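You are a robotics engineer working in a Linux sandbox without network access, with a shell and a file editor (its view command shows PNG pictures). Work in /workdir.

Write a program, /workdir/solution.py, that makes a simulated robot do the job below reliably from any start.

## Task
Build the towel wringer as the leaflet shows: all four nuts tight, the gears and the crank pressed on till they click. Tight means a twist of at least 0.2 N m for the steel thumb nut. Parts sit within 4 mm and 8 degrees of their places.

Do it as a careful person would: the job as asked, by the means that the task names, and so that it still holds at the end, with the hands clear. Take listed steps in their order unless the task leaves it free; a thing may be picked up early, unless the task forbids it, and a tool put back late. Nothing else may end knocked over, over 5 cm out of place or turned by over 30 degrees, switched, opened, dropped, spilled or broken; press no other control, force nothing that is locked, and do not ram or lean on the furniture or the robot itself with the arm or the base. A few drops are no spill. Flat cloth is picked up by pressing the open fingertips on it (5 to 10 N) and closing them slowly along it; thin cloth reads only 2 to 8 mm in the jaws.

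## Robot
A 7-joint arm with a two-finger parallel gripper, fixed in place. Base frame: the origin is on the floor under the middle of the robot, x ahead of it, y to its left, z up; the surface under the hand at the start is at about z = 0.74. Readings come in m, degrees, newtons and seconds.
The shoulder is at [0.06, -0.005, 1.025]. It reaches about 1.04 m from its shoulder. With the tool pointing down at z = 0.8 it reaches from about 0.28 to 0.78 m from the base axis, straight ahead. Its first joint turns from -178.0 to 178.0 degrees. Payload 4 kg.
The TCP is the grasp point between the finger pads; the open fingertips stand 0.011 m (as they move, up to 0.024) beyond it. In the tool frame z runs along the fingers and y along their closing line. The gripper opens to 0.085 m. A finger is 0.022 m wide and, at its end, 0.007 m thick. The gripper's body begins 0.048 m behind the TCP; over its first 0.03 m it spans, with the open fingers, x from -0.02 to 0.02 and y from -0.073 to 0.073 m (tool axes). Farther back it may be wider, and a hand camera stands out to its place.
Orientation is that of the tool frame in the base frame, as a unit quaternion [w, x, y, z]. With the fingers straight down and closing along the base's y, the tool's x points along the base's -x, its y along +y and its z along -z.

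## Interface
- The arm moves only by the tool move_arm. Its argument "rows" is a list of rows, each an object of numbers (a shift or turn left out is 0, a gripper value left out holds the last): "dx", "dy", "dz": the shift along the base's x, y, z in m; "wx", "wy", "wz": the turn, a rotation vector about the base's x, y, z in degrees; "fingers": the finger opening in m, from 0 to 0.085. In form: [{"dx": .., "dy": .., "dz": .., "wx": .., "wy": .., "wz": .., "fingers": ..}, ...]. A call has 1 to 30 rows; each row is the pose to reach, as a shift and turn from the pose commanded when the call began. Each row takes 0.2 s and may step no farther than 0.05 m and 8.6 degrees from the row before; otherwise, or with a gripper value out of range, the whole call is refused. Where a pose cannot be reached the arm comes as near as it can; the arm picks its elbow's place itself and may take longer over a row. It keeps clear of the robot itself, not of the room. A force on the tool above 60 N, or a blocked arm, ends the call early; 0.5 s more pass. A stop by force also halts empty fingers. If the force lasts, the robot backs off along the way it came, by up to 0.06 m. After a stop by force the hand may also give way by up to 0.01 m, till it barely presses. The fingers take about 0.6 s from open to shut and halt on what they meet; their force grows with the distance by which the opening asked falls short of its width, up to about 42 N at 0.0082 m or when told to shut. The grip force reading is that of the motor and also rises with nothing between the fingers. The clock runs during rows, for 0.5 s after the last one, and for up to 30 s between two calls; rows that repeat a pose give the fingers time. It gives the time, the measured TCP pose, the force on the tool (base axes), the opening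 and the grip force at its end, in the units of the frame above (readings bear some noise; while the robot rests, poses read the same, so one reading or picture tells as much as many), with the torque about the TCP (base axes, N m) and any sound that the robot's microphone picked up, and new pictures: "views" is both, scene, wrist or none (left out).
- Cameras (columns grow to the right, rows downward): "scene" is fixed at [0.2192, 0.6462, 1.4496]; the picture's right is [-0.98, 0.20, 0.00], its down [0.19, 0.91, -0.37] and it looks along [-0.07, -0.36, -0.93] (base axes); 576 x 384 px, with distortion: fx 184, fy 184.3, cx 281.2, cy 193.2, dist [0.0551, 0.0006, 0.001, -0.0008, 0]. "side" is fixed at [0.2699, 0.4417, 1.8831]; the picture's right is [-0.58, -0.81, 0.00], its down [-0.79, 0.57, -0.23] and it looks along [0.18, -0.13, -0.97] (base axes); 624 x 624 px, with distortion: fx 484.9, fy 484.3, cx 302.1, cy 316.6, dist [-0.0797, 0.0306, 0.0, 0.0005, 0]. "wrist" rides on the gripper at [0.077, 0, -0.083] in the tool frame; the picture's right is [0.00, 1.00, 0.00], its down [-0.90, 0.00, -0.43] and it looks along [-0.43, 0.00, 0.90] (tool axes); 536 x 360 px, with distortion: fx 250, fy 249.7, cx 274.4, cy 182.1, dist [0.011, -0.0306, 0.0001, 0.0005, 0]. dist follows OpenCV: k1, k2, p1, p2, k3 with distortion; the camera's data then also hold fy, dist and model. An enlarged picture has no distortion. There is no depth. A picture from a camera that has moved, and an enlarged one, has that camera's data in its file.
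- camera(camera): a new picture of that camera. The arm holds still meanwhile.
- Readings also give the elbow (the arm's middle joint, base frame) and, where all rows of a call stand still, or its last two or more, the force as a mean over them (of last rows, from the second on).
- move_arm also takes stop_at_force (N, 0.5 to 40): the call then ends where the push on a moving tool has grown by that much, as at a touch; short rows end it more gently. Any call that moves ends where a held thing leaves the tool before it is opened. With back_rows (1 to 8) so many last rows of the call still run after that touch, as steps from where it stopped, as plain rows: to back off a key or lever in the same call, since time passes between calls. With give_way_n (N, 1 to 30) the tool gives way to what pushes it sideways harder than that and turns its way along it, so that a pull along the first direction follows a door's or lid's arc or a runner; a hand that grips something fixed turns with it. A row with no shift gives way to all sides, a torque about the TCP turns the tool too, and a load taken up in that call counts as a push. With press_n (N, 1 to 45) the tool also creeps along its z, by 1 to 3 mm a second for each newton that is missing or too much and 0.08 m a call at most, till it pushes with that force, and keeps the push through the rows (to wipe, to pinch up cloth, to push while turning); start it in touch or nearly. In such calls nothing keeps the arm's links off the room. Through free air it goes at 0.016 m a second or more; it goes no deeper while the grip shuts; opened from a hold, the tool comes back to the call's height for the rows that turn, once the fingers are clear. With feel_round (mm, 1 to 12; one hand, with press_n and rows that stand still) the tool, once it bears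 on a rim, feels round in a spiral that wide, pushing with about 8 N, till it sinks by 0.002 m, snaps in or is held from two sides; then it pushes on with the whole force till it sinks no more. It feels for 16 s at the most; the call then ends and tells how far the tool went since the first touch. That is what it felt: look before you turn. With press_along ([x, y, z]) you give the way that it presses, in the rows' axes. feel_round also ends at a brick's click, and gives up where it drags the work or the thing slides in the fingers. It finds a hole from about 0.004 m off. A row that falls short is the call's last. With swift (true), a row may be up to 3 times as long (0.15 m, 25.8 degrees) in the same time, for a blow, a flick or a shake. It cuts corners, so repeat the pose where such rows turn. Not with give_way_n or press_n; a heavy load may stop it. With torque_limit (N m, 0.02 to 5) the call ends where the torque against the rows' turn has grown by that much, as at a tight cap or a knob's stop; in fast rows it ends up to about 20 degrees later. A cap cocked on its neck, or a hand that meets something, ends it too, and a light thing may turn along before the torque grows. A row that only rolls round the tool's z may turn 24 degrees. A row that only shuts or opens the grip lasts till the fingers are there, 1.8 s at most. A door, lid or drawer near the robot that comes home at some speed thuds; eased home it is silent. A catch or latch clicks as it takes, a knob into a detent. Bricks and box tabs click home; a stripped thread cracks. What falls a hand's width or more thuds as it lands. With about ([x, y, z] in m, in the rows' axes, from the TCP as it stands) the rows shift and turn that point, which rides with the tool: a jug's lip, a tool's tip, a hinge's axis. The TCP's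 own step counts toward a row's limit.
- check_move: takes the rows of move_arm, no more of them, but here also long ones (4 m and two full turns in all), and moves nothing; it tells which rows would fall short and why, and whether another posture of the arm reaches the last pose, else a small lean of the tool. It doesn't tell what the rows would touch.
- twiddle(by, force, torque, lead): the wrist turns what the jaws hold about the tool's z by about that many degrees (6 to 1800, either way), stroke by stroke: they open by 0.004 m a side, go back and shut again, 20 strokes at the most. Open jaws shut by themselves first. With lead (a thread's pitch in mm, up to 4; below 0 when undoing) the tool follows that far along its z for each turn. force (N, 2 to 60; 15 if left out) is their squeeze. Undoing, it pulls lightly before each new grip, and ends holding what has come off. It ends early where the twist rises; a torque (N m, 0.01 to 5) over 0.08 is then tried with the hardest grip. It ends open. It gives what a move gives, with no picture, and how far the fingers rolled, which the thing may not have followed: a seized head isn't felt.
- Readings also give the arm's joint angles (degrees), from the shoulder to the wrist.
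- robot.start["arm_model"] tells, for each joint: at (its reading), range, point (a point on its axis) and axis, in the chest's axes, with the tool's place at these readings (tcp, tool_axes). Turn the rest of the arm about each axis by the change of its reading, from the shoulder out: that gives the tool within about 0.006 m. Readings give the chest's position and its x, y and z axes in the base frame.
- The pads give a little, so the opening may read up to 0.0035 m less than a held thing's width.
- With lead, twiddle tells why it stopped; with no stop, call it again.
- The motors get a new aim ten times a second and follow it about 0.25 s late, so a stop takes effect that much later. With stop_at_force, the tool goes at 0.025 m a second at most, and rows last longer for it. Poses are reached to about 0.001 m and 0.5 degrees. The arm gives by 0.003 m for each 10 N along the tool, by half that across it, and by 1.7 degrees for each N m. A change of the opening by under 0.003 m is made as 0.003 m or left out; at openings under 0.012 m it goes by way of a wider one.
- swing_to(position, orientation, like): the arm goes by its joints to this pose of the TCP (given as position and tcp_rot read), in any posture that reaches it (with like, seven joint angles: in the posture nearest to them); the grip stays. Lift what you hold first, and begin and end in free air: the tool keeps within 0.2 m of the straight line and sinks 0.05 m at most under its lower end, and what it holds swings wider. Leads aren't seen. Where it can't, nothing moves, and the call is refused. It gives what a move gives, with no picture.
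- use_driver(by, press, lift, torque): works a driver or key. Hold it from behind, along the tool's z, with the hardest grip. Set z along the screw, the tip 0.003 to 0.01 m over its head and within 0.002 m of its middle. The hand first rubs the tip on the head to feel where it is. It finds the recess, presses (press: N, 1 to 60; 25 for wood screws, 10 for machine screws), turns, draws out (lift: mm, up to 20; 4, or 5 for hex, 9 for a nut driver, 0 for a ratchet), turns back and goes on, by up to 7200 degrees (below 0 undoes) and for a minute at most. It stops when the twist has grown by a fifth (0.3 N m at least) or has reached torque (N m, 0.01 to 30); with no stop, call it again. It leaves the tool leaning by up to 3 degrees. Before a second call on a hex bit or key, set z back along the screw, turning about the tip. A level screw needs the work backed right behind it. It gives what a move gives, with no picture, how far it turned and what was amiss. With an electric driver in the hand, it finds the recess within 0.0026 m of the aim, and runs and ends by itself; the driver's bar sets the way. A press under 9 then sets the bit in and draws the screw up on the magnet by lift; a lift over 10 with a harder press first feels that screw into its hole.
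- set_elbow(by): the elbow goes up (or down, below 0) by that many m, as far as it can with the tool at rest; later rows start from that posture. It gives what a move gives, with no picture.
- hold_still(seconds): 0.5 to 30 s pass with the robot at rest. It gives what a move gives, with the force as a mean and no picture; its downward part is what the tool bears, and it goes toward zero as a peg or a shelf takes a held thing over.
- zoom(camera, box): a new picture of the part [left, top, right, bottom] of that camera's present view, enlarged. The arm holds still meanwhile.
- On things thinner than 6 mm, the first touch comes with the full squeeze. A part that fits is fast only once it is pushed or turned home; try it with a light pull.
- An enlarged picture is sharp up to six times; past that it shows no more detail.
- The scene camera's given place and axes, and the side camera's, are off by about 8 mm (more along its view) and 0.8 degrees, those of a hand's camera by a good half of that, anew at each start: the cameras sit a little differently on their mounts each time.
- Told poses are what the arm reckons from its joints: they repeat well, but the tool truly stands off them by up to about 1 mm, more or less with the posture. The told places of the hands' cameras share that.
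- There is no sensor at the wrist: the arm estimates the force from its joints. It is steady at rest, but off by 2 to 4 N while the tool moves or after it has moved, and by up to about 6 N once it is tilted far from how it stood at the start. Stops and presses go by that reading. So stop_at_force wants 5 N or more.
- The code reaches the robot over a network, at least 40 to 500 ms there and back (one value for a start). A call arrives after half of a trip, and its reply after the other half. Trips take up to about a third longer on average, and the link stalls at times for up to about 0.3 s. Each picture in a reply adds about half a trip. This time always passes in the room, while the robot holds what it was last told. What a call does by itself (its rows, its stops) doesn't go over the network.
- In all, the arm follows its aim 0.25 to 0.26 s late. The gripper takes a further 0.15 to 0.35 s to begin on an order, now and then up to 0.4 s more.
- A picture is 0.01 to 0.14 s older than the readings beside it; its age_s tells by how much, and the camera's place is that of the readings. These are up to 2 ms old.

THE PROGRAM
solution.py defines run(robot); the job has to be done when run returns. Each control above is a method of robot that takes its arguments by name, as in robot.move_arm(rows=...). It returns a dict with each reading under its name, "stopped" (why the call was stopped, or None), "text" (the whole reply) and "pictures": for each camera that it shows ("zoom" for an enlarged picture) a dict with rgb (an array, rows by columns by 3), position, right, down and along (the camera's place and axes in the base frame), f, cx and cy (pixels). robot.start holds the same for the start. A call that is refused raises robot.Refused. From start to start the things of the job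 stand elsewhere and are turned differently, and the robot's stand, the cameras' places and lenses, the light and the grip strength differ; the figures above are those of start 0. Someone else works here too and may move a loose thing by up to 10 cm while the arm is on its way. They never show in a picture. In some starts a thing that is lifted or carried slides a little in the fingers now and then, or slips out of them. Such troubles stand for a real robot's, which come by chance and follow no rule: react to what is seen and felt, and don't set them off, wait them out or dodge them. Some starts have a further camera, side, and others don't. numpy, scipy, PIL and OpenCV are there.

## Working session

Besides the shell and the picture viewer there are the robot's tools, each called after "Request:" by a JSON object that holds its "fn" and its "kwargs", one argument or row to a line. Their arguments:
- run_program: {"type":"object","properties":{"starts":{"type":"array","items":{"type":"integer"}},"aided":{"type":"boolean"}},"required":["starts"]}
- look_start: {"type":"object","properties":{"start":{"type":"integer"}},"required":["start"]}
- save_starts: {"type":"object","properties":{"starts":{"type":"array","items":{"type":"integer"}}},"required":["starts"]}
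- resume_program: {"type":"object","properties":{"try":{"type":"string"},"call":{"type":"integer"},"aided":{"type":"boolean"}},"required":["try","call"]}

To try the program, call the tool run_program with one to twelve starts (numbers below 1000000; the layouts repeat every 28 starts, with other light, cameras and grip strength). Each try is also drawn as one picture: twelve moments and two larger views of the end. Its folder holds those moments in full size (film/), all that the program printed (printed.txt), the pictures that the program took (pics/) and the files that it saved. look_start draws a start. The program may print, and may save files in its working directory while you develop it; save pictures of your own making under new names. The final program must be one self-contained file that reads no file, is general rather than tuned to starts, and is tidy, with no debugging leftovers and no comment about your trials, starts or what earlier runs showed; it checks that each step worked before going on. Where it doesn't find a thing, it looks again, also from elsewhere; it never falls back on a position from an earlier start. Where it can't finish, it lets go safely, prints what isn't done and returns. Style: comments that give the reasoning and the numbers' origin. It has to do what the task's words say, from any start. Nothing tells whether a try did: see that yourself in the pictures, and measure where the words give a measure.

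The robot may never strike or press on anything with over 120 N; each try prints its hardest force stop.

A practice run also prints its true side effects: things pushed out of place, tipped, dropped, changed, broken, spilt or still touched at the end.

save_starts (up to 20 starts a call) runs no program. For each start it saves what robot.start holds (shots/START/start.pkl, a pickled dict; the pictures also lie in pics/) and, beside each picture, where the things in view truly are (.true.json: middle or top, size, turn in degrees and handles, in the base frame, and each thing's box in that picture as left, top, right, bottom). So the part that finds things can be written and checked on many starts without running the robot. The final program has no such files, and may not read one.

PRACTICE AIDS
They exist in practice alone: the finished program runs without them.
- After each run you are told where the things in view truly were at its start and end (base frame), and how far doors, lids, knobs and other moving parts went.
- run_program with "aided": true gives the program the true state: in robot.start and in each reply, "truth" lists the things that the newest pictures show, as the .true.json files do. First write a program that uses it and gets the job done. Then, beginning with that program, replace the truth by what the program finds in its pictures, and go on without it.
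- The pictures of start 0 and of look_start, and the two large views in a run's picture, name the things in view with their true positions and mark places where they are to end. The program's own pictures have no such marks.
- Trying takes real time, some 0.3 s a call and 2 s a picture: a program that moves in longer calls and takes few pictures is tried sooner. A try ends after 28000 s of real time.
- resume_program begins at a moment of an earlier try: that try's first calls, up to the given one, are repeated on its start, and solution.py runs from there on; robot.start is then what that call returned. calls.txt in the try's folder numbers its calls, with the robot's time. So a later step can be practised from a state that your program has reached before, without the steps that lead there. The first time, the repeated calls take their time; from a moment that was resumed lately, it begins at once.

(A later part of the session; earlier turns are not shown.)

```bash
cd /workdir && cat src/e_scene.py src/f_grasp.py
```

```text
# ---------------------------------------------------------------------------------------------
# What stands where, and the ways between.
# ---------------------------------------------------------------------------------------------

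class Thing:
    def __init__(self, kind, pose):
        self.kind, self.pose = kind, pose
        self.built_in = None        # its pose in the frame's axes, once it is there
        self.barred = []            # tool poses on the way to which the hand met something

    @property
    def centre(self):
        return apply(self.pose, self.kind.shape.centre)


def gap(bodies, others, enough=30.0):
    """The least distance between two lists of (shape, pose), up to enough."""
    for one, two in itertools.product(bodies, others):
        apart = norm(apply(one[1], one[0].centre) - apply(two[1], two[0].centre))
        if apart < one[0].radius + two[0].radius + max(enough, 0):
            for (shape, pose), (other, other_pose) in ((one, two), (two, one)):
                points = apply(inv(pose) @ other_pose, other.feelers)
                near = np.all(np.abs(points - shape.centre) < shape.half + max(enough, 0), axis=1)
                if near.any():
                    enough = min(enough, shape.distance(points[near]).min())
    return enough


def depth_in(outline, points):
    """How far inside a convex outline on the table each point is."""
    return -np.max(points[:, :2] @ outline.equations[:, :2].T + outline.equations[:, 2], axis=1)


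def hand_bodies(pose, opening):
    return [(finger_shape(round(opening)), pose), (WRIST_SHAPE, pose)]


def around_shoulder(bearing, radius, height):
    return apply(turn(bearing * Z), (radius, 0, height)) + SHOULDER * (1, 1, 0)


def from_shoulder(point):
    """A point's bearing and level distance from the shoulder."""
    return heading(point - SHOULDER), norm((point - SHOULDER)[:2])


def looking(eye, target, roll=0):
    """The tool pose for a look from eye at target; unrolled, the camera is on the far side."""
    along = unit(target - eye)
    right = unit(np.cross(np.cross(along, np.cross(eye - SHOULDER, Z)), along))
    return from_axes(right, np.cross(along, right), along, eye) @ turn(roll * Z) @ inv(CAMERA)


def raised(pose, height, bend):
    """Postures for a pose taken up to a height: straight up first, then farther and farther aside."""
    out = unit((apply(pose, -WRIST_TO_TCP * Z) - SHOULDER) * (1, 1, 0))
    ways = [0 * out, -10 * out] + [far * apply(turn(angle * Z), out) for far in (25, 50, 90, 150)
                                   for angle in (180, 0, 135, -135, 90, -90)]
    for way in ways if height > pose[2, 3] else ways[:1]:
        joints = posture(shift(*way[:2], max(0, height - pose[2, 3])) @ pose, bend)
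        if joints is not None:
            yield joints


class Scene:
    def __init__(self):
        self.table = 740.0
        self.things = []
        # (shape, pose) of the robot's column, and later of the racks and of the leaflet's prop
        self.fixtures = [(Shape(lathe((-285, 120), (150, 120)), step=20), shift(*SHOULDER))]
        self.frame = None
        self.extent = None      # the outline of where the kit lay at first
        self.bounds = None      # the outline that the hand keeps within, for fear of walls

    def fence(self):
        centres = np.array([thing.centre for thing in self.things])
        self.extent = ConvexHull(np.vstack([ring(at, Z, 1, np.inf)[0] for at in centres])[:, :2])
        self.bounds = ConvexHull(np.vstack([ring(SHOULDER, Z, 420, 50)[0]] + [
            ring(at, Z, 160, 50)[0] for at in centres])[:, :2])

    def of(self, kind):
        return [thing for thing in self.things if thing.kind is kind]

    def bodies(self, *left_out):
        return [(thing.kind.shape, thing.pose) for thing in self.things if thing not in left_out]

    def move(self, thing, pose):
        thing.pose = pose
        for other in self.things:
            if thing is self.frame and other.built_in is not None:
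                other.pose = pose @ other.built_in

    def admits(self, thing):
        """Whether a new thing's place is not taken by a known one."""
        if thing.kind is LEAFLET and (self.frame.centre - thing.centre) @ thing.pose[:3, 2] < 0:
            return False        # it faces the work
        others = self.bodies() + self.fixtures * (thing.kind not in FIXTURES)
        return (gap([(thing.kind.shape, thing.pose)], others, 1) > -2
                and all(norm(thing.centre - other.centre) > 12 for other in self.things))

    def screens(self, thing, pose, tool):
        """Whether other things hide much of a thing at a pose from the camera on the tool."""
        eye, points = apply(tool, CAMERA[:3, 3]), apply(pose, thing.kind.rough.points)
        return np.mean(np.any([shape.hides(apply(inv(at), eye), apply(inv(at), points), 1.0)
                               for shape, at in self.bodies(thing)], axis=0)) > 0.4

    def room(self, bodies, *left_out, enough=30.0):
        """How far some bodies keep from the table and from all on it, up to enough."""
        corners = np.vstack([apply(pose, shape.corners) for shape, pose in bodies])
        if self.bounds:
            enough = min(enough, depth_in(self.bounds, corners).min())
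        return gap(bodies, self.bodies(*left_out) + self.fixtures,
                   min(enough, corners[:, 2].min() - self.table))


# ---------------------------------------------------------------------------------------------
# Where the parts go, and how to hold them for it.
# ---------------------------------------------------------------------------------------------

class Seat:
    """A part's place in the frame's axes; the gears are at the frame's +x end.

    The part comes in against the direction out, and can first catch on something entry mm from
    home. Where the hand can't follow it all the way, it may slide the last drop mm by itself.
    The last thread mm are screwed.
    """

    def __init__(self, kind, pose, entry, drop=0, thread=0, out=Z):
        self.kind, self.pose, self.out = kind, pose, out
        self.entry, self.drop, self.thread = entry, drop, thread


LOWER_SHAFT, UPPER_SHAFT = shift(z=82.5) @ turn(90 * Y), shift(z=126.5) @ turn(90 * Y)

# In the leaflet's order. The heights are the parts' sizes added up.
SEATS = [Seat(PAN, shift(z=12), 3),
         *[Seat(BLOCK, shift(s * UPRIGHT_X, 0, 65), 88, drop=24) for s in SIDES],
         Seat(LOWER_ROLLER, LOWER_SHAFT, 30),
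         *[Seat(BOARD, shift(0, s * PEG_Y, 95), 13) for s in SIDES],
         Seat(UPPER_ROLLER, UPPER_SHAFT, 36),
         *[Seat(SADDLE, shift(s * UPRIGHT_X, 0, 138), 15, drop=10) for s in SIDES],
         *[Seat(SPRING, shift(s * UPRIGHT_X, 0, 152), 10) for s in SIDES],
         Seat(BRIDGE, shift(z=180), 22),
         *[Seat(NUT, shift(*at, 188), 14, thread=6) for at in STUDS],
         Seat(GEAR, shift(113) @ LOWER_SHAFT, 31, out=X),
         Seat(GEAR, shift(113) @ UPPER_SHAFT, 12, out=X),
         Seat(CRANK, shift(127.5) @ LOWER_SHAFT, 16, out=X)]

Grasp = namedtuple("Grasp", "pose width point cost")    # pose: the tool's, in the part's axes
# The part's pose, the tool's in its axes, and the mm by which the fingers open and the part falls.
Station = namedtuple("Station", "pose tool play drop")
Plan = namedtuple("Plan", "cost thing grasp pick place")


def pinches(point, closing, approach, width, depths, cost=0.0, leans=range(-180, 180, 15),
            lean_cost=0.02, lead=0):
    """Grasps round a point: leaning about the closing line, with the tips depths beyond it.

    On a low part, leaning pads go on by up to lead mm, so that their lowest corners bear on it.
    """
    grasps = []
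    for side, lean, (rank, depth) in itertools.product(SIDES, leans, enumerate(depths)):
        pose = (from_axes(np.cross(side * closing, approach), side * closing, approach, point)
                @ shift(np.copysign(lead * np.sin(np.radians(2 * lean)), lean)) @ turn(lean * Y)
                @ shift(z=depth - fingertip(width)))
        grasps.append(Grasp(pose, width, np.array(point, float),
                            cost + 0.5 * rank + lean_cost * min(abs(lean), 60)))
    return grasps


def bar_pinches(middle, along, approach, width, depths, offsets, rolls=(0,)):
    """Grasps across a long part, best near its middle and with the nearer end well in view."""
    grasps = []
    for offset, roll in itertools.product(offsets, rolls):
        rolled = apply(turn(roll * along), approach)
        deeper = np.add(depths, width / 2 * np.sin(np.radians(abs(roll))))      # for the upper finger
        for grasp in pinches(middle + offset * along, np.cross(rolled, along), rolled, width, deeper,
                             abs(offset) / 30 + abs(roll) / 3, range(-50, 51, 10), 0.01):
            ends = apply(inv(grasp.pose @ CAMERA), middle + np.outer(SIDES, 115 * along))
            shown = np.all(ends[:, 1] > -0.68 * ends[:, 2])
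            grasps.append(grasp._replace(cost=grasp.cost + 2 * (not shown)))
    return grasps


GRASPS = {
    PAN: bar_pinches(11 * Z, X, -Z, 54, (2, -2), (0, 15, 30)),
    BLOCK: (pinches(13 * Z, X, -Z, 23, (-2, 4)) + pinches(13 * Z, Y, -Z, 34, (4, -2), 1)
            + pinches(13 * Z, Z, X, 26, (4, -2), 1)),
    LOWER_ROLLER: bar_pinches(3 * Z, Z, X, 44, (12, 7), (0, 10, -10)),
    UPPER_ROLLER: bar_pinches(0 * Z, Z, X, 44, (12, 7), (0, 10, -10)),
    BOARD: bar_pinches(4 * Z, X, -Z, 44, (8, 5, 2, -0.5), (0, 20, 35, 90), (0, 5, -5, 10, -10, 15, -15)),
    SADDLE: pinches(9.3 * Z, X, -Z, 23, (2, -1)) + pinches(9.3 * Z, Y, -Z, 34, (4, -1), 1),
    SPRING: pinches(13 * Z, X, -Z, 17.5, (3, -1)),
    BRIDGE: bar_pinches(4 * Z, X, -Z, 32, (8, 5, 2, -1), (0, 15, 28)),
    NUT: pinches(9.5 * Z, X, -Z, 25.5, (5, 2, -1, -5.5), lead=7),
    GEAR: pinches(5 * Z, X, -Z, 44, (3, 0, -2.5, -6), lead=8),
    CRANK: (pinches(8 * Z, Y, -Z, 22, (3, 1, -2), lead=8)
            + pinches(61 * X + 30 * Z, X, -Z, 18.5, (8, 4, 1), 1)),
}


def likes(kind, pose):
    """The poses in which a kind looks the same as in this one."""
    return [pose @ turn(angle * Z) for angle in range(0, 360, kind.period or 10)]


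def reaches(poses, grasp):
    """(effort, part's pose) for those of the poses at which the arm can hold the grasp."""
    found = []
    for pose in poses:
        tool = pose @ grasp.pose
        joints = best_posture(tool) if tool[2, 2] < -0.2 else None
        if joints is not None:
            found.append((strain(joints) + 1 + tool[2, 2] + 3 * abs(tool[2, 1]), pose))
    return sorted(found, key=first)


def finger_play(scene, thing, pose, tool, width, way, plays):
    """By how much the fingers can be open round a thing and on the way off it; None if not at all."""
    if (scene.room(hand_bodies(tool, width), thing, enough=2) < 1.2
            or not follows(best_posture(tool), [shift(*share * way) @ tool for share in (0.3, 0.6, 1)])):
        return None
    for play in plays:
        if (gap(hand_bodies(tool, width + play), [(thing.kind.shape, pose)], 2) >= 1.5
                and all(scene.room(hand_bodies(shift(*share * way) @ tool, width + play), thing,
                                   enough=2) >= 1.2 for share in (0, 0.1, 0.25, 0.45, 0.7, 1))):
            return play
    return None


def picks_of(scene, thing, grasp, reached):
    """(effort, Station) for those of the reached poses at which the fingers get at a thing."""
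    # A small thing in a tight spot may be taken askew: the jaws turn it square as they shut.
    skews = (0, 12, -12, 24, -24) if thing.kind in (BLOCK, SADDLE) else (0,)
    for skew, blind, (effort, pose) in itertools.product(skews, (False, True), reached):
        tool = turn(skew * Z, apply(pose, grasp.point)) @ pose @ grasp.pose
        if (any(norm(rotvec_of(tool @ inv(other))) < 25 and norm((tool - other)[:3, 3]) < 14
                for other in thing.barred) or scene.screens(thing, pose, tool @ shift(z=-55)) != blind):
            continue
        play = finger_play(scene, thing, pose, tool, grasp.width, -60 * tool[:3, 2],
                           np.array([14, 9, 5]) + abs(skew) / 2)
        if play:
            hand = [body for back in (0, 25, 50) for body in hand_bodies(tool @ shift(z=-back), grasp.width)]
            tight = 10 - gap(hand, scene.bodies(thing) + scene.fixtures, 10)
            yield (effort + (14 - play) / 8 + tight / 6 + abs(skew) / 2 + 2 * blind,
                   Station(pose, inv(pose) @ tool, play, 0))


def places_of(scene, thing, grasp, reached, seat):
    """(effort, Station) for those of the reached poses at which the fingers can leave a thing."""
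    way = scene.frame.pose[:3, :3] @ seat.out * (seat.entry + 30) if seat else 40 * Z
    for (effort, pose), drop in itertools.product(reached, range(0, (seat.drop if seat else 0) + 1, 2)):
        held = shift(z=drop) @ pose
        play = finger_play(scene, thing, held, held @ grasp.pose, grasp.width, way, (8,))
        if play:
            yield effort + drop / 12, Station(pose, grasp.pose, play, drop)


def plan_move(scene, thing, start, goal, seat=None):
    """The best Plan to take a thing from start to goal (its seat, or a place on the table)."""
    kind = thing.kind
    starts, goals = likes(kind, start), likes(kind, goal)
    options = []
    for grasp in GRASPS[kind]:
        # A nut is turned about the tool's z; the crank is pushed on by its hub.
        if seat and (kind is NUT and grasp.pose[2, 2] > -0.999 or kind is CRANK and grasp.point[0]):
            continue
        picks = reaches(starts, grasp)
        places = picks and reaches(goals, grasp)
        if places:
            options.append((grasp.cost + picks[0][0] + places[0][0], grasp, picks, places))
    best = None
    for hope, grasp, picks, places in sorted(options, key=first):
        if best and hope > best.cost - 0.2:
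            break
        pick = min(itertools.islice(picks_of(scene, thing, grasp, picks), 3), key=first, default=None)
        place = pick and next(places_of(scene, thing, grasp, places, seat), None)
        if place and (not best or grasp.cost + pick[0] + place[0] < best.cost):
            best = Plan(grasp.cost + pick[0] + place[0], thing, grasp, pick[1], place[1])
    return best


def free_spots(scene, thing):
    """Spots in easy reach with the most room round them. Amid the kit, there is surely table."""
    spots = np.array([around_shoulder(bearing, radius, scene.table)
                      for bearing in range(-88, 89, 4) for radius in range(400, 641, 30)])
    spots = spots[depth_in(scene.extent, spots) > 15]
    room = np.min([shape.distance(apply(inv(pose), spots + height * Z)) - height / 2
                   for shape, pose in scene.bodies(thing) + scene.fixtures for height in (5, 90)], 0)
    merit = np.minimum(room, thing.kind.shape.radius + 50) - norm(spots - thing.centre, axis=1) / 25
    chosen = []
    for spot in spots[np.argsort(-merit)]:
        if all(norm(spot - other) > 55 for other in chosen):
            chosen.append(spot)
    return chosen[:5]


def stopovers(scene, thing, rests):
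    """Poses in which a thing can be put down, the handiest first."""
    kind = thing.kind
    for spot, rest in itertools.product(free_spots(scene, thing), rests):
        period = (kind.period or 1) if abs(rest[2, 2]) > 0.99 else 360
        for yaw in range(0, period, 45):
            pose = (shift(*spot) @ turn((from_shoulder(spot)[0] + yaw) * Z)
                    @ shift(*-apply(rest, kind.shape.centre)[:2]) @ rest)
            if gap([(kind.shape, pose)], scene.bodies(thing) + scene.fixtures) > 12:
                yield pose


def plan_stopover(scene, thing, seat):
    """A Plan that puts a thing down where it can be gripped anew for its seat, or None."""
    kind = thing.kind

    def by_way_of(rests, onward):
        # The cheapest of the first few stopovers that lead on, and the costs from each that does.
        options, costs = [], []
        for pose in stopovers(scene, thing, rests):
            cost = onward(pose)
            if cost < np.inf:
                costs.append((cost, pose))
                plan = plan_move(scene, thing, thing.pose, pose)
                options += [(plan.cost + cost, plan)] if plan else []
            if len(options) == 6 or len(costs) == 16:
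                break
        return min(options, key=first, default=(0, None))[1], sorted(costs, key=first)

    def cost_of(start, goal, seat=None):
        plan = plan_move(scene, thing, start, goal, seat)
        return plan.cost if plan else np.inf

    plan, lasts = by_way_of([kind.rests[len(kind.laid) - 1]],
                            lambda pose: cost_of(pose, scene.frame.pose @ seat.pose, seat))
    # What lies on its head, or with its top away from the robot, is stood up in two goes.
    return plan or by_way_of(
        [rest for rest in kind.rests if abs(rest[2, 2]) < 0.1],
        lambda pose: next(filter(np.isfinite, (cost + cost_of(pose, last) for cost, last in lasts[:8])),
                          np.inf))[0]


# The frame is slid by a grip across both posts of one upright, with the palm above its studs.
FRAME_GRASP = Grasp(shift(UPRIGHT_X, 0, 164) @ FINGERS_DOWN, 72, np.array([UPRIGHT_X, 0, 150]), 0)
# Drawn sideways there, a plate that bears on its corners turns about this point by itself. A turn
# about any other point takes a torque that wrings the posts out of the fingers.
PIVOT = -130 * X
# The room that the wringer takes once it is built; nothing could be lifted from under its boards.
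BUILT = Shape([slab(125, 92, 0, 200)], step=10)


def handy(scene, pose, spare):
    """Whether the nuts, gears and crank can be put on a frame at this pose, give or take spare mm."""
    def reached(tools):
        postures = (posture(shift(*way) @ tool) for tool in tools
                    for way in spare * np.array([X, -X, Y, -Y]))
        return all(joints is not None and joints[3] > 20 for joints in postures)

    def pushes(places, slants):
        for dip, spin in slants:
            tools = [pose @ shift(out, 0, height) @ turn(spin * X) @ turn(-dip * Y)
                     @ from_axes(Z, Y, -X, 22 * X) for out, height in places]
            if reached(tools) and scene.room(hand_bodies(tools[0], 52), *scene.things) > 10:
                return True
        return False

    crank = [(CRANK.rough, pose @ shift(out) @ SEATS[-1].pose) for out in (0, 45)]
    return (reached(shift(*at) @ turn(from_shoulder(at)[0] * Z) @ FINGERS_DOWN
                    for at in apply(pose, [(*stud, 255) for stud in STUDS]))
            and pushes(((180, 82), (118, 82), (160, 126)), ((30, 0), (30, 25), (30, -25)))
            and pushes(((182, 82), (135, 82)), ((30, 0), (45, 0)))
            and scene.room(crank, *scene.things) > 5 + spare / 8)


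def frame_grip(way):
    """The handier tool pose, in the frame's axes, for sliding it through some poses; or None."""
    options = []
    for roll in (0, 180):
        grip = FRAME_GRASP.pose @ turn(roll * Z)
        path = [posture(pose @ shift(z=up) @ grip) for pose in way for up in (0, 70)]
        if all(joints is not None for joints in path) and np.ptp(path, axis=0).max() < 180:
            options.append((max(map(strain, path)), grip))
    return min(options, key=first, default=(0, None))[1]


def plan_slide(scene):
    """The least slide that makes the frame handy: its poses, and the loose things in its way.

    Held by one end, it is drawn lengthways, turned, and drawn again. The poses have that end at +x.
    """
    frame, best = scene.frame, None
    riding = [thing for thing in scene.things if thing is frame or thing.built_in is not None]
    small = [thing for thing in scene.things if thing.kind.shape.radius < 70 and thing not in riding]
    options = [((abs(pull) + abs(more)) / 50 + abs(angle) / 20, start, pull, angle, more)
               for start in likes(FRAME, frame.pose) for pull in range(-80, 201, 20)
               for angle in range(-60, 61, 5) for more in range(-90, 91, 30)]
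    for cost, start, pull, angle, more in sorted(options, key=first):
        if best and cost > best[0]:
            break
        end = start @ shift(pull) @ turn(angle * Z, PIVOT) @ shift(more)
        if (depth_in(scene.extent, apply(end, np.outer(SIDES, UPRIGHT_X * X))).min() < -20
                or not any(handy(scene, pose, 12) for pose in likes(FRAME, end))):
            continue
        way = [start @ shift(a * pull) @ turn(b * angle * Z, PIVOT) @ shift(c * more)
               for a, b, c in np.clip((np.arange(13)[:, None] - (0, 4, 10)) / (4, 6, 2), 0, 1)]
        bodies = [(FRAME.rough, pose) for pose in way] + [(BUILT, end)]
        if (frame_grip(way) is not None
                and gap(bodies, scene.bodies(*riding, *small) + scene.fixtures) > 10):
            blocking = [thing for thing in small if gap(bodies, [(thing.kind.shape, thing.pose)]) < 14]
            if not best or cost + 2 * len(blocking) < best[0]:
                best = cost + 2 * len(blocking), way, blocking
    if not best:
        raise Trouble("there is no room to bring the frame within reach")
    return best[1:]
```

```bash
cd /workdir && cat src/g_look.py
```

```text
# ---------------------------------------------------------------------------------------------
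# Getting about and finding things.
# ---------------------------------------------------------------------------------------------

BUMP = 15                               # N; well over the drift of the force reading
BERTH = 18                              # mm that a fast move keeps from all things
FAINT = 0.22                            # edge support under which a thing is surely not there
PLAIN = 0.55                            # edge support that leaves no doubt


def calibrate(pose, sights, pad_sights):
    """The camera's mount, the frame's pose and the joints' offsets, from views round the frame.

    sights are (view of the frame, joint angles); they fix the mount's shift to about 1 mm. That
    shift counts against the fingers, so pad_sights, (view of their pads, told tool pose), then get
    the greater weight.
    """
    # The mount is said to be off by about 5 mm (more along the view) and 0.5 degrees, and the
    # tool by up to 1 mm, which is 0.1 degrees at a joint.
    doubt = np.array([6, 6, 12, 0.6, 0.6, 0.6, 20, 20, 0.3, 0.01, 0.01, 5] + 7 * [0.1])

    def unpack(unknowns):
        mount, offsets = motion(unknowns[:6]), unknowns[12:]
        for view, joints in sights:
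            view.pose = pose_error(joints, offsets) @ view.told @ mount
        for view, _ in pad_sights:
            view.pose = view.told @ mount
        return mount, pose @ motion(unknowns[6:12]), offsets

    def refine(unknowns, reaches, pads):
        for reach in reaches:
            frame, matches, rates = unpack(unknowns)[1], [], []
            for view, joints in sights:
                for match in matches_of([view], FRAME.shape, frame, reach):
                    matches.append(match)
                    rates.append(np.column_stack(
                        [-match.rates(view.pose), match.rates(pose @ shift(*unknowns[6:9]))]
                        + [-match.rates(at)[:, 3:] @ axis
                           for at, axis in zip(chain(joints), JOINT_AXES)]))
            for view, tool in pads:
                for match in 4 * matches_of([view], PAD_FACES, tool, reach / 2):
                    matches.append(match)
                    rates.append(np.pad(-match.rates(view.pose), ((0, 0), (0, 13))))
            unknowns = unknowns + settle(matches, rates, doubt, unknowns)
        return sum(match.support().mean() for match in matches), unknowns

    _, rough = refine(np.zeros(19), (16, 12, 8, 6, 4, 3, 2, 1.5), [])
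    # The pads have several edges close together, so they are fitted from several sides.
    return unpack(max((refine(rough + np.pad(nudge, (0, 16)), (3, 2, 1.5, 1, 1, 1), pad_sights)
                       for nudge in 1.5 * np.array([0 * X, X, -X, Y, -Y])), key=first)[1])


class Scout:
    """Moves the hand through free air, and keeps the scene up to date with the hand's camera."""

    def __init__(self, robot):
        self.robot, self.arm, self.scene = robot, Arm(robot), Scene()
        self.held, self.hold = None, None       # the thing in the fingers, and its pose there
        self.mount = np.eye(4)
        picture = robot.camera(camera="wrist")["pictures"]["wrist"]
        self.white = table_colour([picture["rgb"]])
        self.lens = View(picture, self.white)
        self.camera = inv(self.arm.pose) @ self.lens.told

    def load(self, pose):
        return [(self.held.kind.shape, pose @ self.hold)] if self.held else []

    def clearance(self, pose, enough):
        """How far the hand and its load keep from all else at a pose, up to enough."""
        return self.scene.room(hand_bodies(pose, self.arm.opening) + self.load(pose), self.held,
                               enough=enough)

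    def passable(self, poses, margin):
        return all(self.clearance(pose, margin) >= margin for pose in poses)

    def sweeps_free(self, *postures, margin=BERTH):
        return all(self.passable(map(tool_pose, sweep(*leg)), margin)
                   for leg in zip(postures, postures[1:]))

    def open_to(self, opening):
        if not self.held and abs(opening - self.arm.opening) > 1.5:
            self.arm.grip(opening)

    def above(self, pose, joints, height, margin=BERTH):
        """A posture like joints at a height, with a free straight way to a pose; None if none."""
        tightest = self.clearance(pose, 2) - 1
        for option in raised(pose, height, np.sign(joints[5]) or 1):
            way = between(pose, tool_pose(option), 12)
            # The wrist's two rolls may trade against each other, but neither can go round.
            if (np.abs(option - joints).max() < 120 and self.passable(way[-1:], margin)
                    and self.passable(way, tightest)):
                return option
        return None

    def detour(self, starts, ends):
        """Postures from one of starts to one of ends, by way of a third that is ever farther off."""
        dice = np.random.default_rng(0)
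        for width in np.linspace(0.3, 1.5, 300) if starts and ends else ():
            start, end = dice.choice(starts), dice.choice(ends)
            via = (start + end) / 2 + width * dice.normal(size=7) * (10, 15, 0, 20, 30, 25, 40)
            if allowed(via) and via[3] > STRAIGHTEST_ELBOW and self.sweeps_free(start, via, end):
                return start, via, end
        raise Trouble("there is no free way")

    def route(self, goal, joints):
        """Postures, from above the tool to above a pose, between which the arm can swing freely."""
        ups, overs = [], []
        for height in self.scene.table + np.arange(70, 440, 30):
            for options, end in ((ups, (self.arm.aim, self.arm.joints)), (overs, (goal, joints))):
                option = self.above(*end, height)
                options += [] if option is None else [option]
            if ups and overs and self.sweeps_free(ups[-1], overs[-1]):
                return ups[-1], overs[-1]
        if overs and not ups:
            # The arm is in a posture of its own choosing, and has to swing out of that.
            for _ in range(8):
                if self.clearance(self.arm.aim, 70) < 70:
                    self.ease(shift(z=30) @ self.arm.aim)
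            ups = [self.arm.joints]
        return self.detour(ups, overs)

    def travel(self, goal):
        """Go up, over and down to a pose, no higher than the things on the way ask for."""
        arm, joints = self.arm, best_posture(goal)
        if joints is None:
            raise Trouble("a pose is out of reach")
        if np.abs(joints - arm.joints).max() < 30:
            if self.passable(between(arm.aim, goal, 12), 60):
                return self.freely(arm.move(goal))
            if self.passable(between(arm.aim, goal, 12), 3):
                return self.ease(goal)
        up, *onward = self.route(goal, joints)
        log("route", len(onward), tool_pose(up)[2, 3] - self.scene.table)
        if norm((tool_pose(up) - arm.aim)[:3, 3]) > 2:
            self.freely(arm.move(tool_pose(up), 20))
        # Where the elbow has wandered it is set right first, for which the hand may have to rise.
        for _ in range(4):
            if any(self.sweeps_free(arm.joints, end, margin=BERTH - 6) for end in (onward[0], up)):
                break
            arm.move(shift(z=30) @ arm.aim, 15)
        if not self.sweeps_free(arm.joints, onward[0], margin=BERTH - 6):
            onward.insert(0, up)
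        for joints in onward:
            self.freely(arm.swing(joints))
        if norm((goal - arm.aim)[:3, 3]) > 2:
            self.ease(goal)

    def ease(self, goal):
        """Go straight to a pose near things, slowly enough to stop at an unforeseen touch."""
        start = self.arm.aim
        stopped = self.arm.move(goal, 15, stop_at_force=BUMP)
        # The stop goes by the growth of the force, so a push could build up over short moves.
        if stopped or norm(self.arm.reply["wrist_force"]) > BUMP + 3:
            self.arm.move(between(self.arm.aim, start, 15)[0], 5)
            self.freely(stopped or "the hand bears on something")
        self.arm.trim()

    @staticmethod
    def freely(stopped):
        if stopped:
            raise Trouble(f"a move through free air ended early ({stopped})")

    def pixel_of(self, point):
        self.lens.pose = self.arm.pose @ self.camera @ self.mount
        self.lens.hand = hand_bodies(self.arm.pose, self.arm.opening)[:1]
        return self.lens.project(point)

    def picture(self, target=None, radius=0):
        """A new view; with a target, enlarged to radius mm round it (six times at most)."""
        if target is None:
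            picture = self.robot.camera(camera="wrist")["pictures"]["wrist"]
        else:
            middle, size = self.pixel_of(target), self.lens.size
            half = np.minimum(max(30, radius * self.lens.scale(target)) * size / size[1], size / 2)
            middle = np.clip(middle, half, size - half)
            box = np.r_[middle - half, middle + half].tolist()
            picture = self.robot.zoom(camera="wrist", box=box)["pictures"]["zoom"]
        view = View(picture, self.white, self.mount, self.arm.error)
        view.hand = hand_bodies(self.arm.pose, self.arm.opening)[:1]
        return view

    def past(self, views, *left_out):
        """The views, knowing that all things but those left out may hide something."""
        for view in views:
            view.blockers = self.scene.bodies(*left_out)
        return views

    def overview(self, bearing, radius):
        """A look at the table from 440 mm above it, where the hand clears all that stands there."""
        eye = around_shoulder(np.clip(bearing, -88, 88), 410 + 0.29 * radius, self.scene.table + 440)
        return looking(eye, around_shoulder(bearing, radius, self.scene.table))

    def find_frame(self):
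        """Find the frame, and calibrate the camera, the joints and the table's height on it."""
        guesses, pictures, rest = [], [], shift(z=self.scene.table)
        self.arm.grip(WIDE_OPEN)
        for bearing, enough in ((25, 0.55), (60, 0.3), (-10, 0.2), (-45, 0.12), (-75, 0.12)):
            self.freely(self.arm.swing(posture(self.overview(bearing, 520))))
            view = self.picture()
            pictures.append(view.rgb)
            view.white = self.white = table_colour(pictures)
            guesses += [(score * likeness([view], FRAME, pose), pose)
                        for score, pose in scan(view, FRAME, rest)]
            score, pose = max(guesses, key=first, default=(0, None))
            log("frame", score)
            if score > enough:
                break
        else:
            raise Trouble("the frame is not to be seen")
        middle = apply(pose, 110 * Z)
        bearing, radius = from_shoulder(middle)
        sights, pad_sights = [], []
        for aside, nearer, roll in ((24, 90, 0), (0, 80, 75), (0, 30, 0), (-24, 90, 0), (0, 80, -75)):
            eyes = [around_shoulder(bearing + share * aside, max(420, radius - nearer) + out,
                                    self.scene.table + 420)
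                    for share in (1, 0.7, 0.4) for out in (0, 30, 60, 90)]
            postures = [posture(looking(eye, middle, share * roll)) for share in (1, 0.6) for eye in eyes]
            joints = next((joints for joints in postures if joints is not None), None)
            if joints is not None:
                self.freely(self.arm.swing(joints))
                pads = self.picture(apply(self.arm.pose, -8 * Z), 40)
                pads.hand = []
                pad_sights.append((pads, inv(self.arm.error) @ self.arm.pose))
                sights += [(self.picture(apply(pose, (s * UPRIGHT_X, 0, 120)), 95), self.arm.joints)
                           for s in SIDES]
        self.mount, pose, self.arm.offsets = calibrate(pose, sights, pad_sights)
        self.arm.aim, views = self.arm.pose, list(map(first, sights))
        pose, support = fit(views, FRAME.shape, pose, (1, 1, 0.1, 0.02, 0.02, 1), (1,))
        log("mount", self.mount[:3, 3], rotvec_of(self.mount), pose[:3, 3], heading(pose[:, 0]), support, len(views), self.arm.offsets)
        if support < FRAME.sure:
            raise Trouble("the frame does not look as expected")
        self.scene.table, self.scene.frame = pose[2, 3], Thing(FRAME, pose)
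        self.scene.things.append(self.scene.frame)

    def close_up(self, thing, views=(), doubt=ON_TABLE, reaches=(5, 3, 2, 1.2, 0.8, 0.8)):
        """Fit a thing in a new enlarged view and the given ones: its pose, score and all views."""
        kind = thing.kind
        views = self.past([*views, self.picture(thing.centre, kind.shape.radius + 6)], thing)
        # A wide search can take a chamfer's one edge for its other, so it has to do clearly better.
        narrow, wide = (fit(views, kind.shape, thing.pose, np.maximum(doubt, kind.wobble), some)
                        for some in (reaches[-3:], reaches))
        pose, support = wide if wide[1] > narrow[1] + 0.04 else narrow
        log("close_up", kind.name, pose[:3, 3], (pose - thing.pose)[:3, 3], rotvec_of(pose @ inv(thing.pose)), "%.2f %.2f" % (support, likeness(views, kind, pose)))
        return pose, support, views

    def lie_of(self, thing, views, support):
        """The best of all the ways in which a fallen thing may lie there: its support and pose."""
        scene, kind, reaches = self.scene, thing.kind, (6, 4, 3, 2, 1.2, 0.8)
        options, askew, level = [(support - 0.05, thing.pose)], [], turn(heading(thing.pose[:, 0]) * Z)
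        for rest, yaw in itertools.product(kind.rests, range(0, 360, 30)):
            flat = shift(z=scene.table) @ turn(yaw * Z) @ level @ rest
            way = thing.centre - apply(flat, kind.shape.centre)
            if way[2] < 15:
                options.append(fit(views, kind.shape, shift(*way[:2]) @ flat,
                                   np.maximum(ON_TABLE, kind.wobble), reaches)[::-1])
            askew.append(shift(*way) @ flat)
        # With one edge up on something, its middle is nearer the camera on the same line of sight.
        sight = np.mean([view.eye for view in views], axis=0) - thing.centre
        for axis, angle in itertools.product(level[:3, :2].T, (6, -6, 16, -16, 28, -28, 42, -42)):
            tilted = turn(angle * axis, thing.centre) @ thing.pose
            rise = kind.foot(thing.pose) - kind.foot(tilted)
            askew += [shift(*sight * rise / sight[2]) @ tilted] * int(rise < 25)
        for pose, support in (fit(views, kind.shape, guess, ASKEW, reaches) for guess in askew):
            # Askew it must lean on something, and fit better than so loose a fit does anyway.
            body = [(kind.shape, pose)]
            if (gap(body, scene.bodies() + scene.fixtures) < 3
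                    and min(gap(body, scene.bodies()), kind.foot(pose) - scene.table) > -2):
                options.append((support - 0.06, pose))
        log("lie", np.array(sorted(map(first, options))[::-1][:8]), options[0][0], max(options, key=first)[1][2])
        return max(options, key=first)

    def confirm(self, thing, stands, doubt, fallen):
        """Refine and score a guess in an enlarged view from the best stand; from two if it fell."""
        def shown(view):
            return view.sees(apply(thing.pose, thing.kind.shape.corners), 10).mean()

        def merit(stand):
            return (shown(stand[1]) - norm(stand[1].eye - thing.centre) / 1500
                    + 0.03 * (norm((stand[0] - self.arm.pose)[:3, 3]) < 5))

        views, chosen = [], sorted(stands, key=merit, reverse=True)[:1 + fallen]
        for stand, _ in chosen:
            if norm((stand - self.arm.pose)[:3, 3]) > 5:
                self.travel(stand)
            thing.pose, support, views = self.close_up(thing, views, doubt)
            if support < FAINT:
                return 0
        if fallen and support > thing.kind.sure - 0.1 and sum(shown(view) > 0.8 for _, view in chosen) < 2:
            # In one view alone, or at a picture's rim, the edges of other things can pass for it.
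            bearing, radius = from_shoulder(thing.centre)
            for aside in (14, -14):
                if self.look_from([(bearing + aside, np.clip(radius - 40, 400, 720))]):
                    thing.pose, support, views = self.close_up(thing, views, doubt)
        if fallen:
            support, thing.pose = self.lie_of(thing, views, support)
        if thing.kind in SHAFT_ENDS:
            end, ways = SHAFT_ENDS[thing.kind], [thing.pose, thing.pose @ turn(180 * X)]
            shown = [fit([self.picture(apply(way, end.centre), 30)], end, way, [0.3] * 6, (1,))[1]
                     for way in ways]
            log("ends", np.array(shown))
            thing.pose = ways[int(np.argmax(shown))]
            support *= max(shown) > min(shown) + 0.1
        return support * min(1, likeness(views, thing.kind, thing.pose) / 0.3)

    def guesses(self, kind, stands, fallen):
        """(hint, pose, doubt) of where a kind may lie: on the table, then on top of other things."""
        scene, views = self.scene, [view for _, view in stands]
        rests = [shift(z=scene.table) @ rest for rest in kind.laid + kind.rests * fallen]
        for hint, pose in candidates(self.past(views), kind, rests):
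            yield hint, pose, ON_TABLE
        rests = [shift(z=scene.table + ledge) @ rest for ledge in LEDGES for rest in kind.rests * fallen]
        # Nothing stays on the largest bodies, which are the leaflet and the robot's column.
        props = [body for body in scene.bodies() + scene.fixtures if body[0].radius < 200]
        for hint, pose in candidates(self.past(views), kind, rests, props):
            yield hint, pose, ASKEW

    def search(self, kinds, stands, fallen=False):
        """Add to the scene those missing things of the kinds that the stands' views show."""
        scene = self.scene
        for kind in self.missing(kinds):
            tried = []
            for hint, pose, doubt in self.guesses(kind, stands, fallen):
                thing = Thing(kind, pose)
                near = [score for score, other in tried if norm(thing.centre - other.centre) < 15]
                if hint > 0.15 and len(near) < 2 and sum(near) < kind.sure + 0.1 and scene.admits(thing):
                    log("candidate", kind.name, "%.2f" % hint, thing.centre)
                    score = hint if kind is LEAFLET else self.confirm(thing, stands, doubt, fallen)
                    tried.append((score, thing))
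                if len(scene.of(kind)) + sum(score > kind.sure + 0.1 for score, _ in tried) >= kind.count:
                    break
            for score, thing in sorted(tried, key=first, reverse=True):
                if score > kind.sure and len(scene.of(kind)) < kind.count and scene.admits(thing):
                    scene.things.append(thing)
                    if kind in FIXTURES and not fallen:
                        scene.fixtures.append((FIXTURES[kind], thing.pose))

    def look_from(self, places):
        """The stands (tool pose, view) of overviews at those (bearing, radius) that can be got at."""
        stands = []
        for pose in itertools.starmap(self.overview, places):
            if posture(pose) is not None and self.passable([pose], BERTH):
                self.travel(pose)
                self.open_to(WIDE_OPEN)
                view = self.picture()
                view.hand += self.load(self.arm.pose)
                stands.append((self.arm.pose, view))
        return stands

    def missing(self, kinds=KINDS):
        return [kind for kind in kinds if len(self.scene.of(kind)) < kind.count]

    def survey(self, kinds=KINDS, fallen=False):
        """Look over the whole table for what is missing, then again from farther out."""
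        bearing, _ = from_shoulder(self.scene.frame.centre)
        rounds = ([(aside, 420) for aside in (-66, -44, -22, 0, 22, 44)]
                  + [(aside, 700) for aside in (32, 10, -12, -36)],
                  [(aside, 620) for aside in (-55, -25, 0, 20)]
                  + [(aside, 350) for aside in (33, 11, -11, -33, -55)])
        for places in rounds:
            if self.missing(kinds):
                stands = self.look_from([(bearing + aside, out) for aside, out in places])
                self.search(kinds, stands, fallen)
```

```bash
cd /workdir && cat src/h_work.py
```

```text
# ---------------------------------------------------------------------------------------------
# Taking things and putting them down.
# ---------------------------------------------------------------------------------------------

TOUCH = 7       # N; the force reading is off by up to 4 N while the arm moves


class Handler(Scout):
    """Grips things, keeps track of how they sit in the fingers, and sets them on the table."""

    def __init__(self, robot):
        super().__init__(robot)
        self.grasp = self.pick = None       # how and where the held thing was taken
        self.gripped = None     # the pose in the fingers that the held thing is expected to keep

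    def feel(self, way, step, force=TOUCH):
        """Shift the tool by way, step mm a row, or till it touches; gives the mm left to go."""
        arm = self.arm
        end, left = arm.aim[:3, 3] + way, norm(way)
        for _ in range(4):
            before, stopped = left, arm.move(shift(*left * unit(way)) @ arm.aim, step,
                                             stop_at_force=force)
            left = (end - arm.pose[:3, 3]) @ unit(way)
            # The reading's drift can stop it too; only a real touch does so twice in one place.
            if not stopped or before - left < 1 or left < 2:
                break
            step = 1 if left < 10 else 2
        log("feel", way, "left %.1f" % left)
        return left

    def find_again(self, thing):
        """Look for a thing that is not where it was: nearby first, then all over the table."""
        bearing, radius = from_shoulder(thing.centre)
        self.scene.things.remove(thing)
        stands = self.look_from([(bearing + aside, np.clip(radius - 40, 400, 720))
                                 for aside in (12, -8)])
        self.search([thing.kind], stands, fallen=True)
        self.survey([thing.kind], fallen=True)

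    def check_place(self, thing):
        thing.pose, support, _ = self.close_up(thing)
        if support < 0.9 * thing.kind.sure:
            self.find_again(thing)

    def take(self, plan):
        """Grip a thing as planned and lift it, looking at it till the fingers stand round it."""
        arm, thing, grasp, pick = self.arm, plan.thing, plan.grasp, plan.pick
        thing.pose = pick.pose
        log("take", thing.kind.name, "%.1f" % plan.cost, thing.centre, grasp.pose[:3, 3], grasp.pose[:3, 2], plan.pick.play, plan.place.drop)

        def still_there(within):
            if self.scene.screens(thing, thing.pose, arm.pose):
                return
            pose, support, _ = self.close_up(thing)
            if support < 0.75 * thing.kind.sure or norm((pose - thing.pose)[:3, 3]) > within:
                self.ease(thing.pose @ pick.tool @ shift(z=-55))
                self.find_again(thing)
                raise Trouble("it was no longer where it had been seen")
            thing.pose = pose

        self.open_to(grasp.width + pick.play)
        self.travel(thing.pose @ pick.tool @ shift(z=-55))
        still_there(7)
        tool = thing.pose @ pick.tool
        self.ease(tool @ shift(z=-35))
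        left = self.feel(35 * tool[:3, 2], 4)
        still_there(2.5 + thing.kind.shape.radius / 60)
        if left > 2.5:
            thing.barred.append(tool)
            self.ease(tool @ shift(z=-55))
            raise Trouble("the fingers met something on their way to it")
        arm.grip(0)
        # The jaws centre it and square it up; along their faces it stays where it lay.
        off = apply(inv(arm.pose) @ thing.pose, grasp.point) - apply(inv(grasp.pose), grasp.point)
        self.held, self.grasp, self.pick = thing, grasp, pick
        self.hold = self.gripped = shift(*off * (1, 0, 1)) @ inv(grasp.pose)
        log("gripped", thing.kind.name, arm.opening, off)
        self.check_grip()
        self.feel(8 * Z, 2, 20)
        above = self.above(arm.aim, arm.joints, arm.aim[2, 3] + 30, 1)
        self.ease(tool @ shift(z=-55) if above is None else tool_pose(above))
        self.measure_hold()

    def holding(self):
        return self.held and -5 < self.arm.opening - self.grasp.width < 3

    def check_grip(self):
        if not self.holding():
            raise Trouble(f"the fingers read {self.arm.opening:.0f} mm, not {self.grasp.width:.0f}")

    def measure_hold(self):
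        """Look how the held thing sits in the fingers; gives the views, which show more besides."""
        self.check_grip()
        thing, shape, tool = self.held, self.held.kind.shape, self.arm.pose
        if shape.radius < 70:
            views = [self.picture(apply(tool @ self.hold, shape.centre), max(42, shape.radius + 5))]
        else:
            ends = apply(self.hold, np.outer(SIDES, 0.8 * shape.half * (shape.half > 70)))
            views = [self.picture(), self.picture(apply(tool, ends[np.argmax(ends[:, 0])]), 38)]
        self.past(views, thing)
        basis = tool @ shift(*apply(self.gripped, self.grasp.point))
        roll = 2 if thing.kind is BOARD else 0.3       # gripped aslant, a board may square itself up
        loose = min(1, 35 / shape.radius)       # the jaws square up long things well
        # One camera tells depth poorly, so the depth at which the thing was gripped holds, unless
        # the picture is clearly better explained by its having slid.
        pose, support = fit(views, shape, tool @ self.gripped, 
                            (1.2 * loose, 0.4, 0.01, roll, 0.4, 0.5 * loose), (2, 1.2, 0.8, 0.6), basis)
        # A slide goes downward along the pads' faces, and may tilt it about the closing line.
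        down = unit(-tool[2, :3] * (1, 0, 1))
        basis = basis @ from_axes(np.cross(Y, down), Y, down, 0 * Z)
        local, slides = inv(basis) @ tool @ self.gripped, []
        for far, tilt in itertools.product((0, 4, 9), (0, 4, -4, 10, -10, 20, -20)):
            slid, better = fit(views, shape, basis @ motion((0, 0, far, 0, tilt, 0)) @ local,
                               (0.3, 0.4, 3 if far else 0.01, roll, 4, 0.3), (4, 2.5, 1.5, 0.8), basis)
            change = inv(basis) @ slid @ inv(local)
            swung = np.radians(abs(rotvec_of(change)[1])) * shape.radius
            if change[2, 3] > -0.5 and max(change[2, 3], swung) > 2:
                slides.append((better, slid))
        better, slid = max(slides, key=first, default=(0, pose))
        log("hold", *[x for p, s in ((pose, support), (slid, better)) for d in [inv(basis) @ p @ inv(tool @ self.gripped) @ basis] for x in (d[:3, 3].round(1), rotvec_of(d).round(1), "%.2f" % s)], "SLID" * int(better > support + (0.2 if thing.kind is SPRING else 0.08)))
        # The spring's slanting coils mimic a tilt, so it takes stronger evidence.
        if better > support + (0.2 if thing.kind is SPRING else 0.08):
            pose, support, self.gripped = slid, better, inv(tool) @ slid
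        if support < FAINT:
            raise Trouble("it does not sit in the fingers as it should")
        self.hold, thing.pose = inv(tool) @ pose, pose
        return views

    def place_for(self, goal, seat=None):
        """The Station at goal for the thing as it now sits in the fingers, or None."""
        grasp = self.grasp._replace(pose=inv(self.gripped))
        reached = reaches(likes(self.held.kind, goal), grasp)
        return next(places_of(self.scene, self.held, grasp, reached, seat), (0, None))[1]

    def has_slid(self):
        change = self.gripped @ self.grasp.pose
        return norm(rotvec_of(change)) > 3 or norm(change[:3, 3]) > 4

    def let_go(self, play):
        self.arm.grip(max(self.grasp.width, self.arm.opening) + play)
        self.held.pose, self.held = self.arm.pose @ self.hold, None

    def put_down(self, place=None):
        """Set the held thing down: at a planned place, else where it lay or where there is room."""
        thing = self.held
        if place is None or self.has_slid():
            goals = itertools.chain([(place or self.pick).pose],
                                    stopovers(self.scene, thing, thing.kind.rests))
            place = next(filter(None, map(self.place_for, goals)), None)
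        # If the hand can't level it, it goes back the way it came, and its old place levels it.
        place = place._replace(tool=inv(self.hold)) if place else self.pick
        tool = place.pose @ place.tool
        sag = max(0, thing.kind.foot(place.pose) - thing.kind.foot(tool @ self.hold))
        self.travel(shift(z=30 + sag) @ tool)
        self.ease(shift(z=10 + sag) @ tool)
        self.feel(-(10.5 + sag) * Z, 1.5, TOUCH if sag < 1 else BUMP)
        self.let_go(place.play)
        self.ease(shift(z=40) @ self.arm.aim)
        thing.pose = place.pose
        self.check_place(thing)
```

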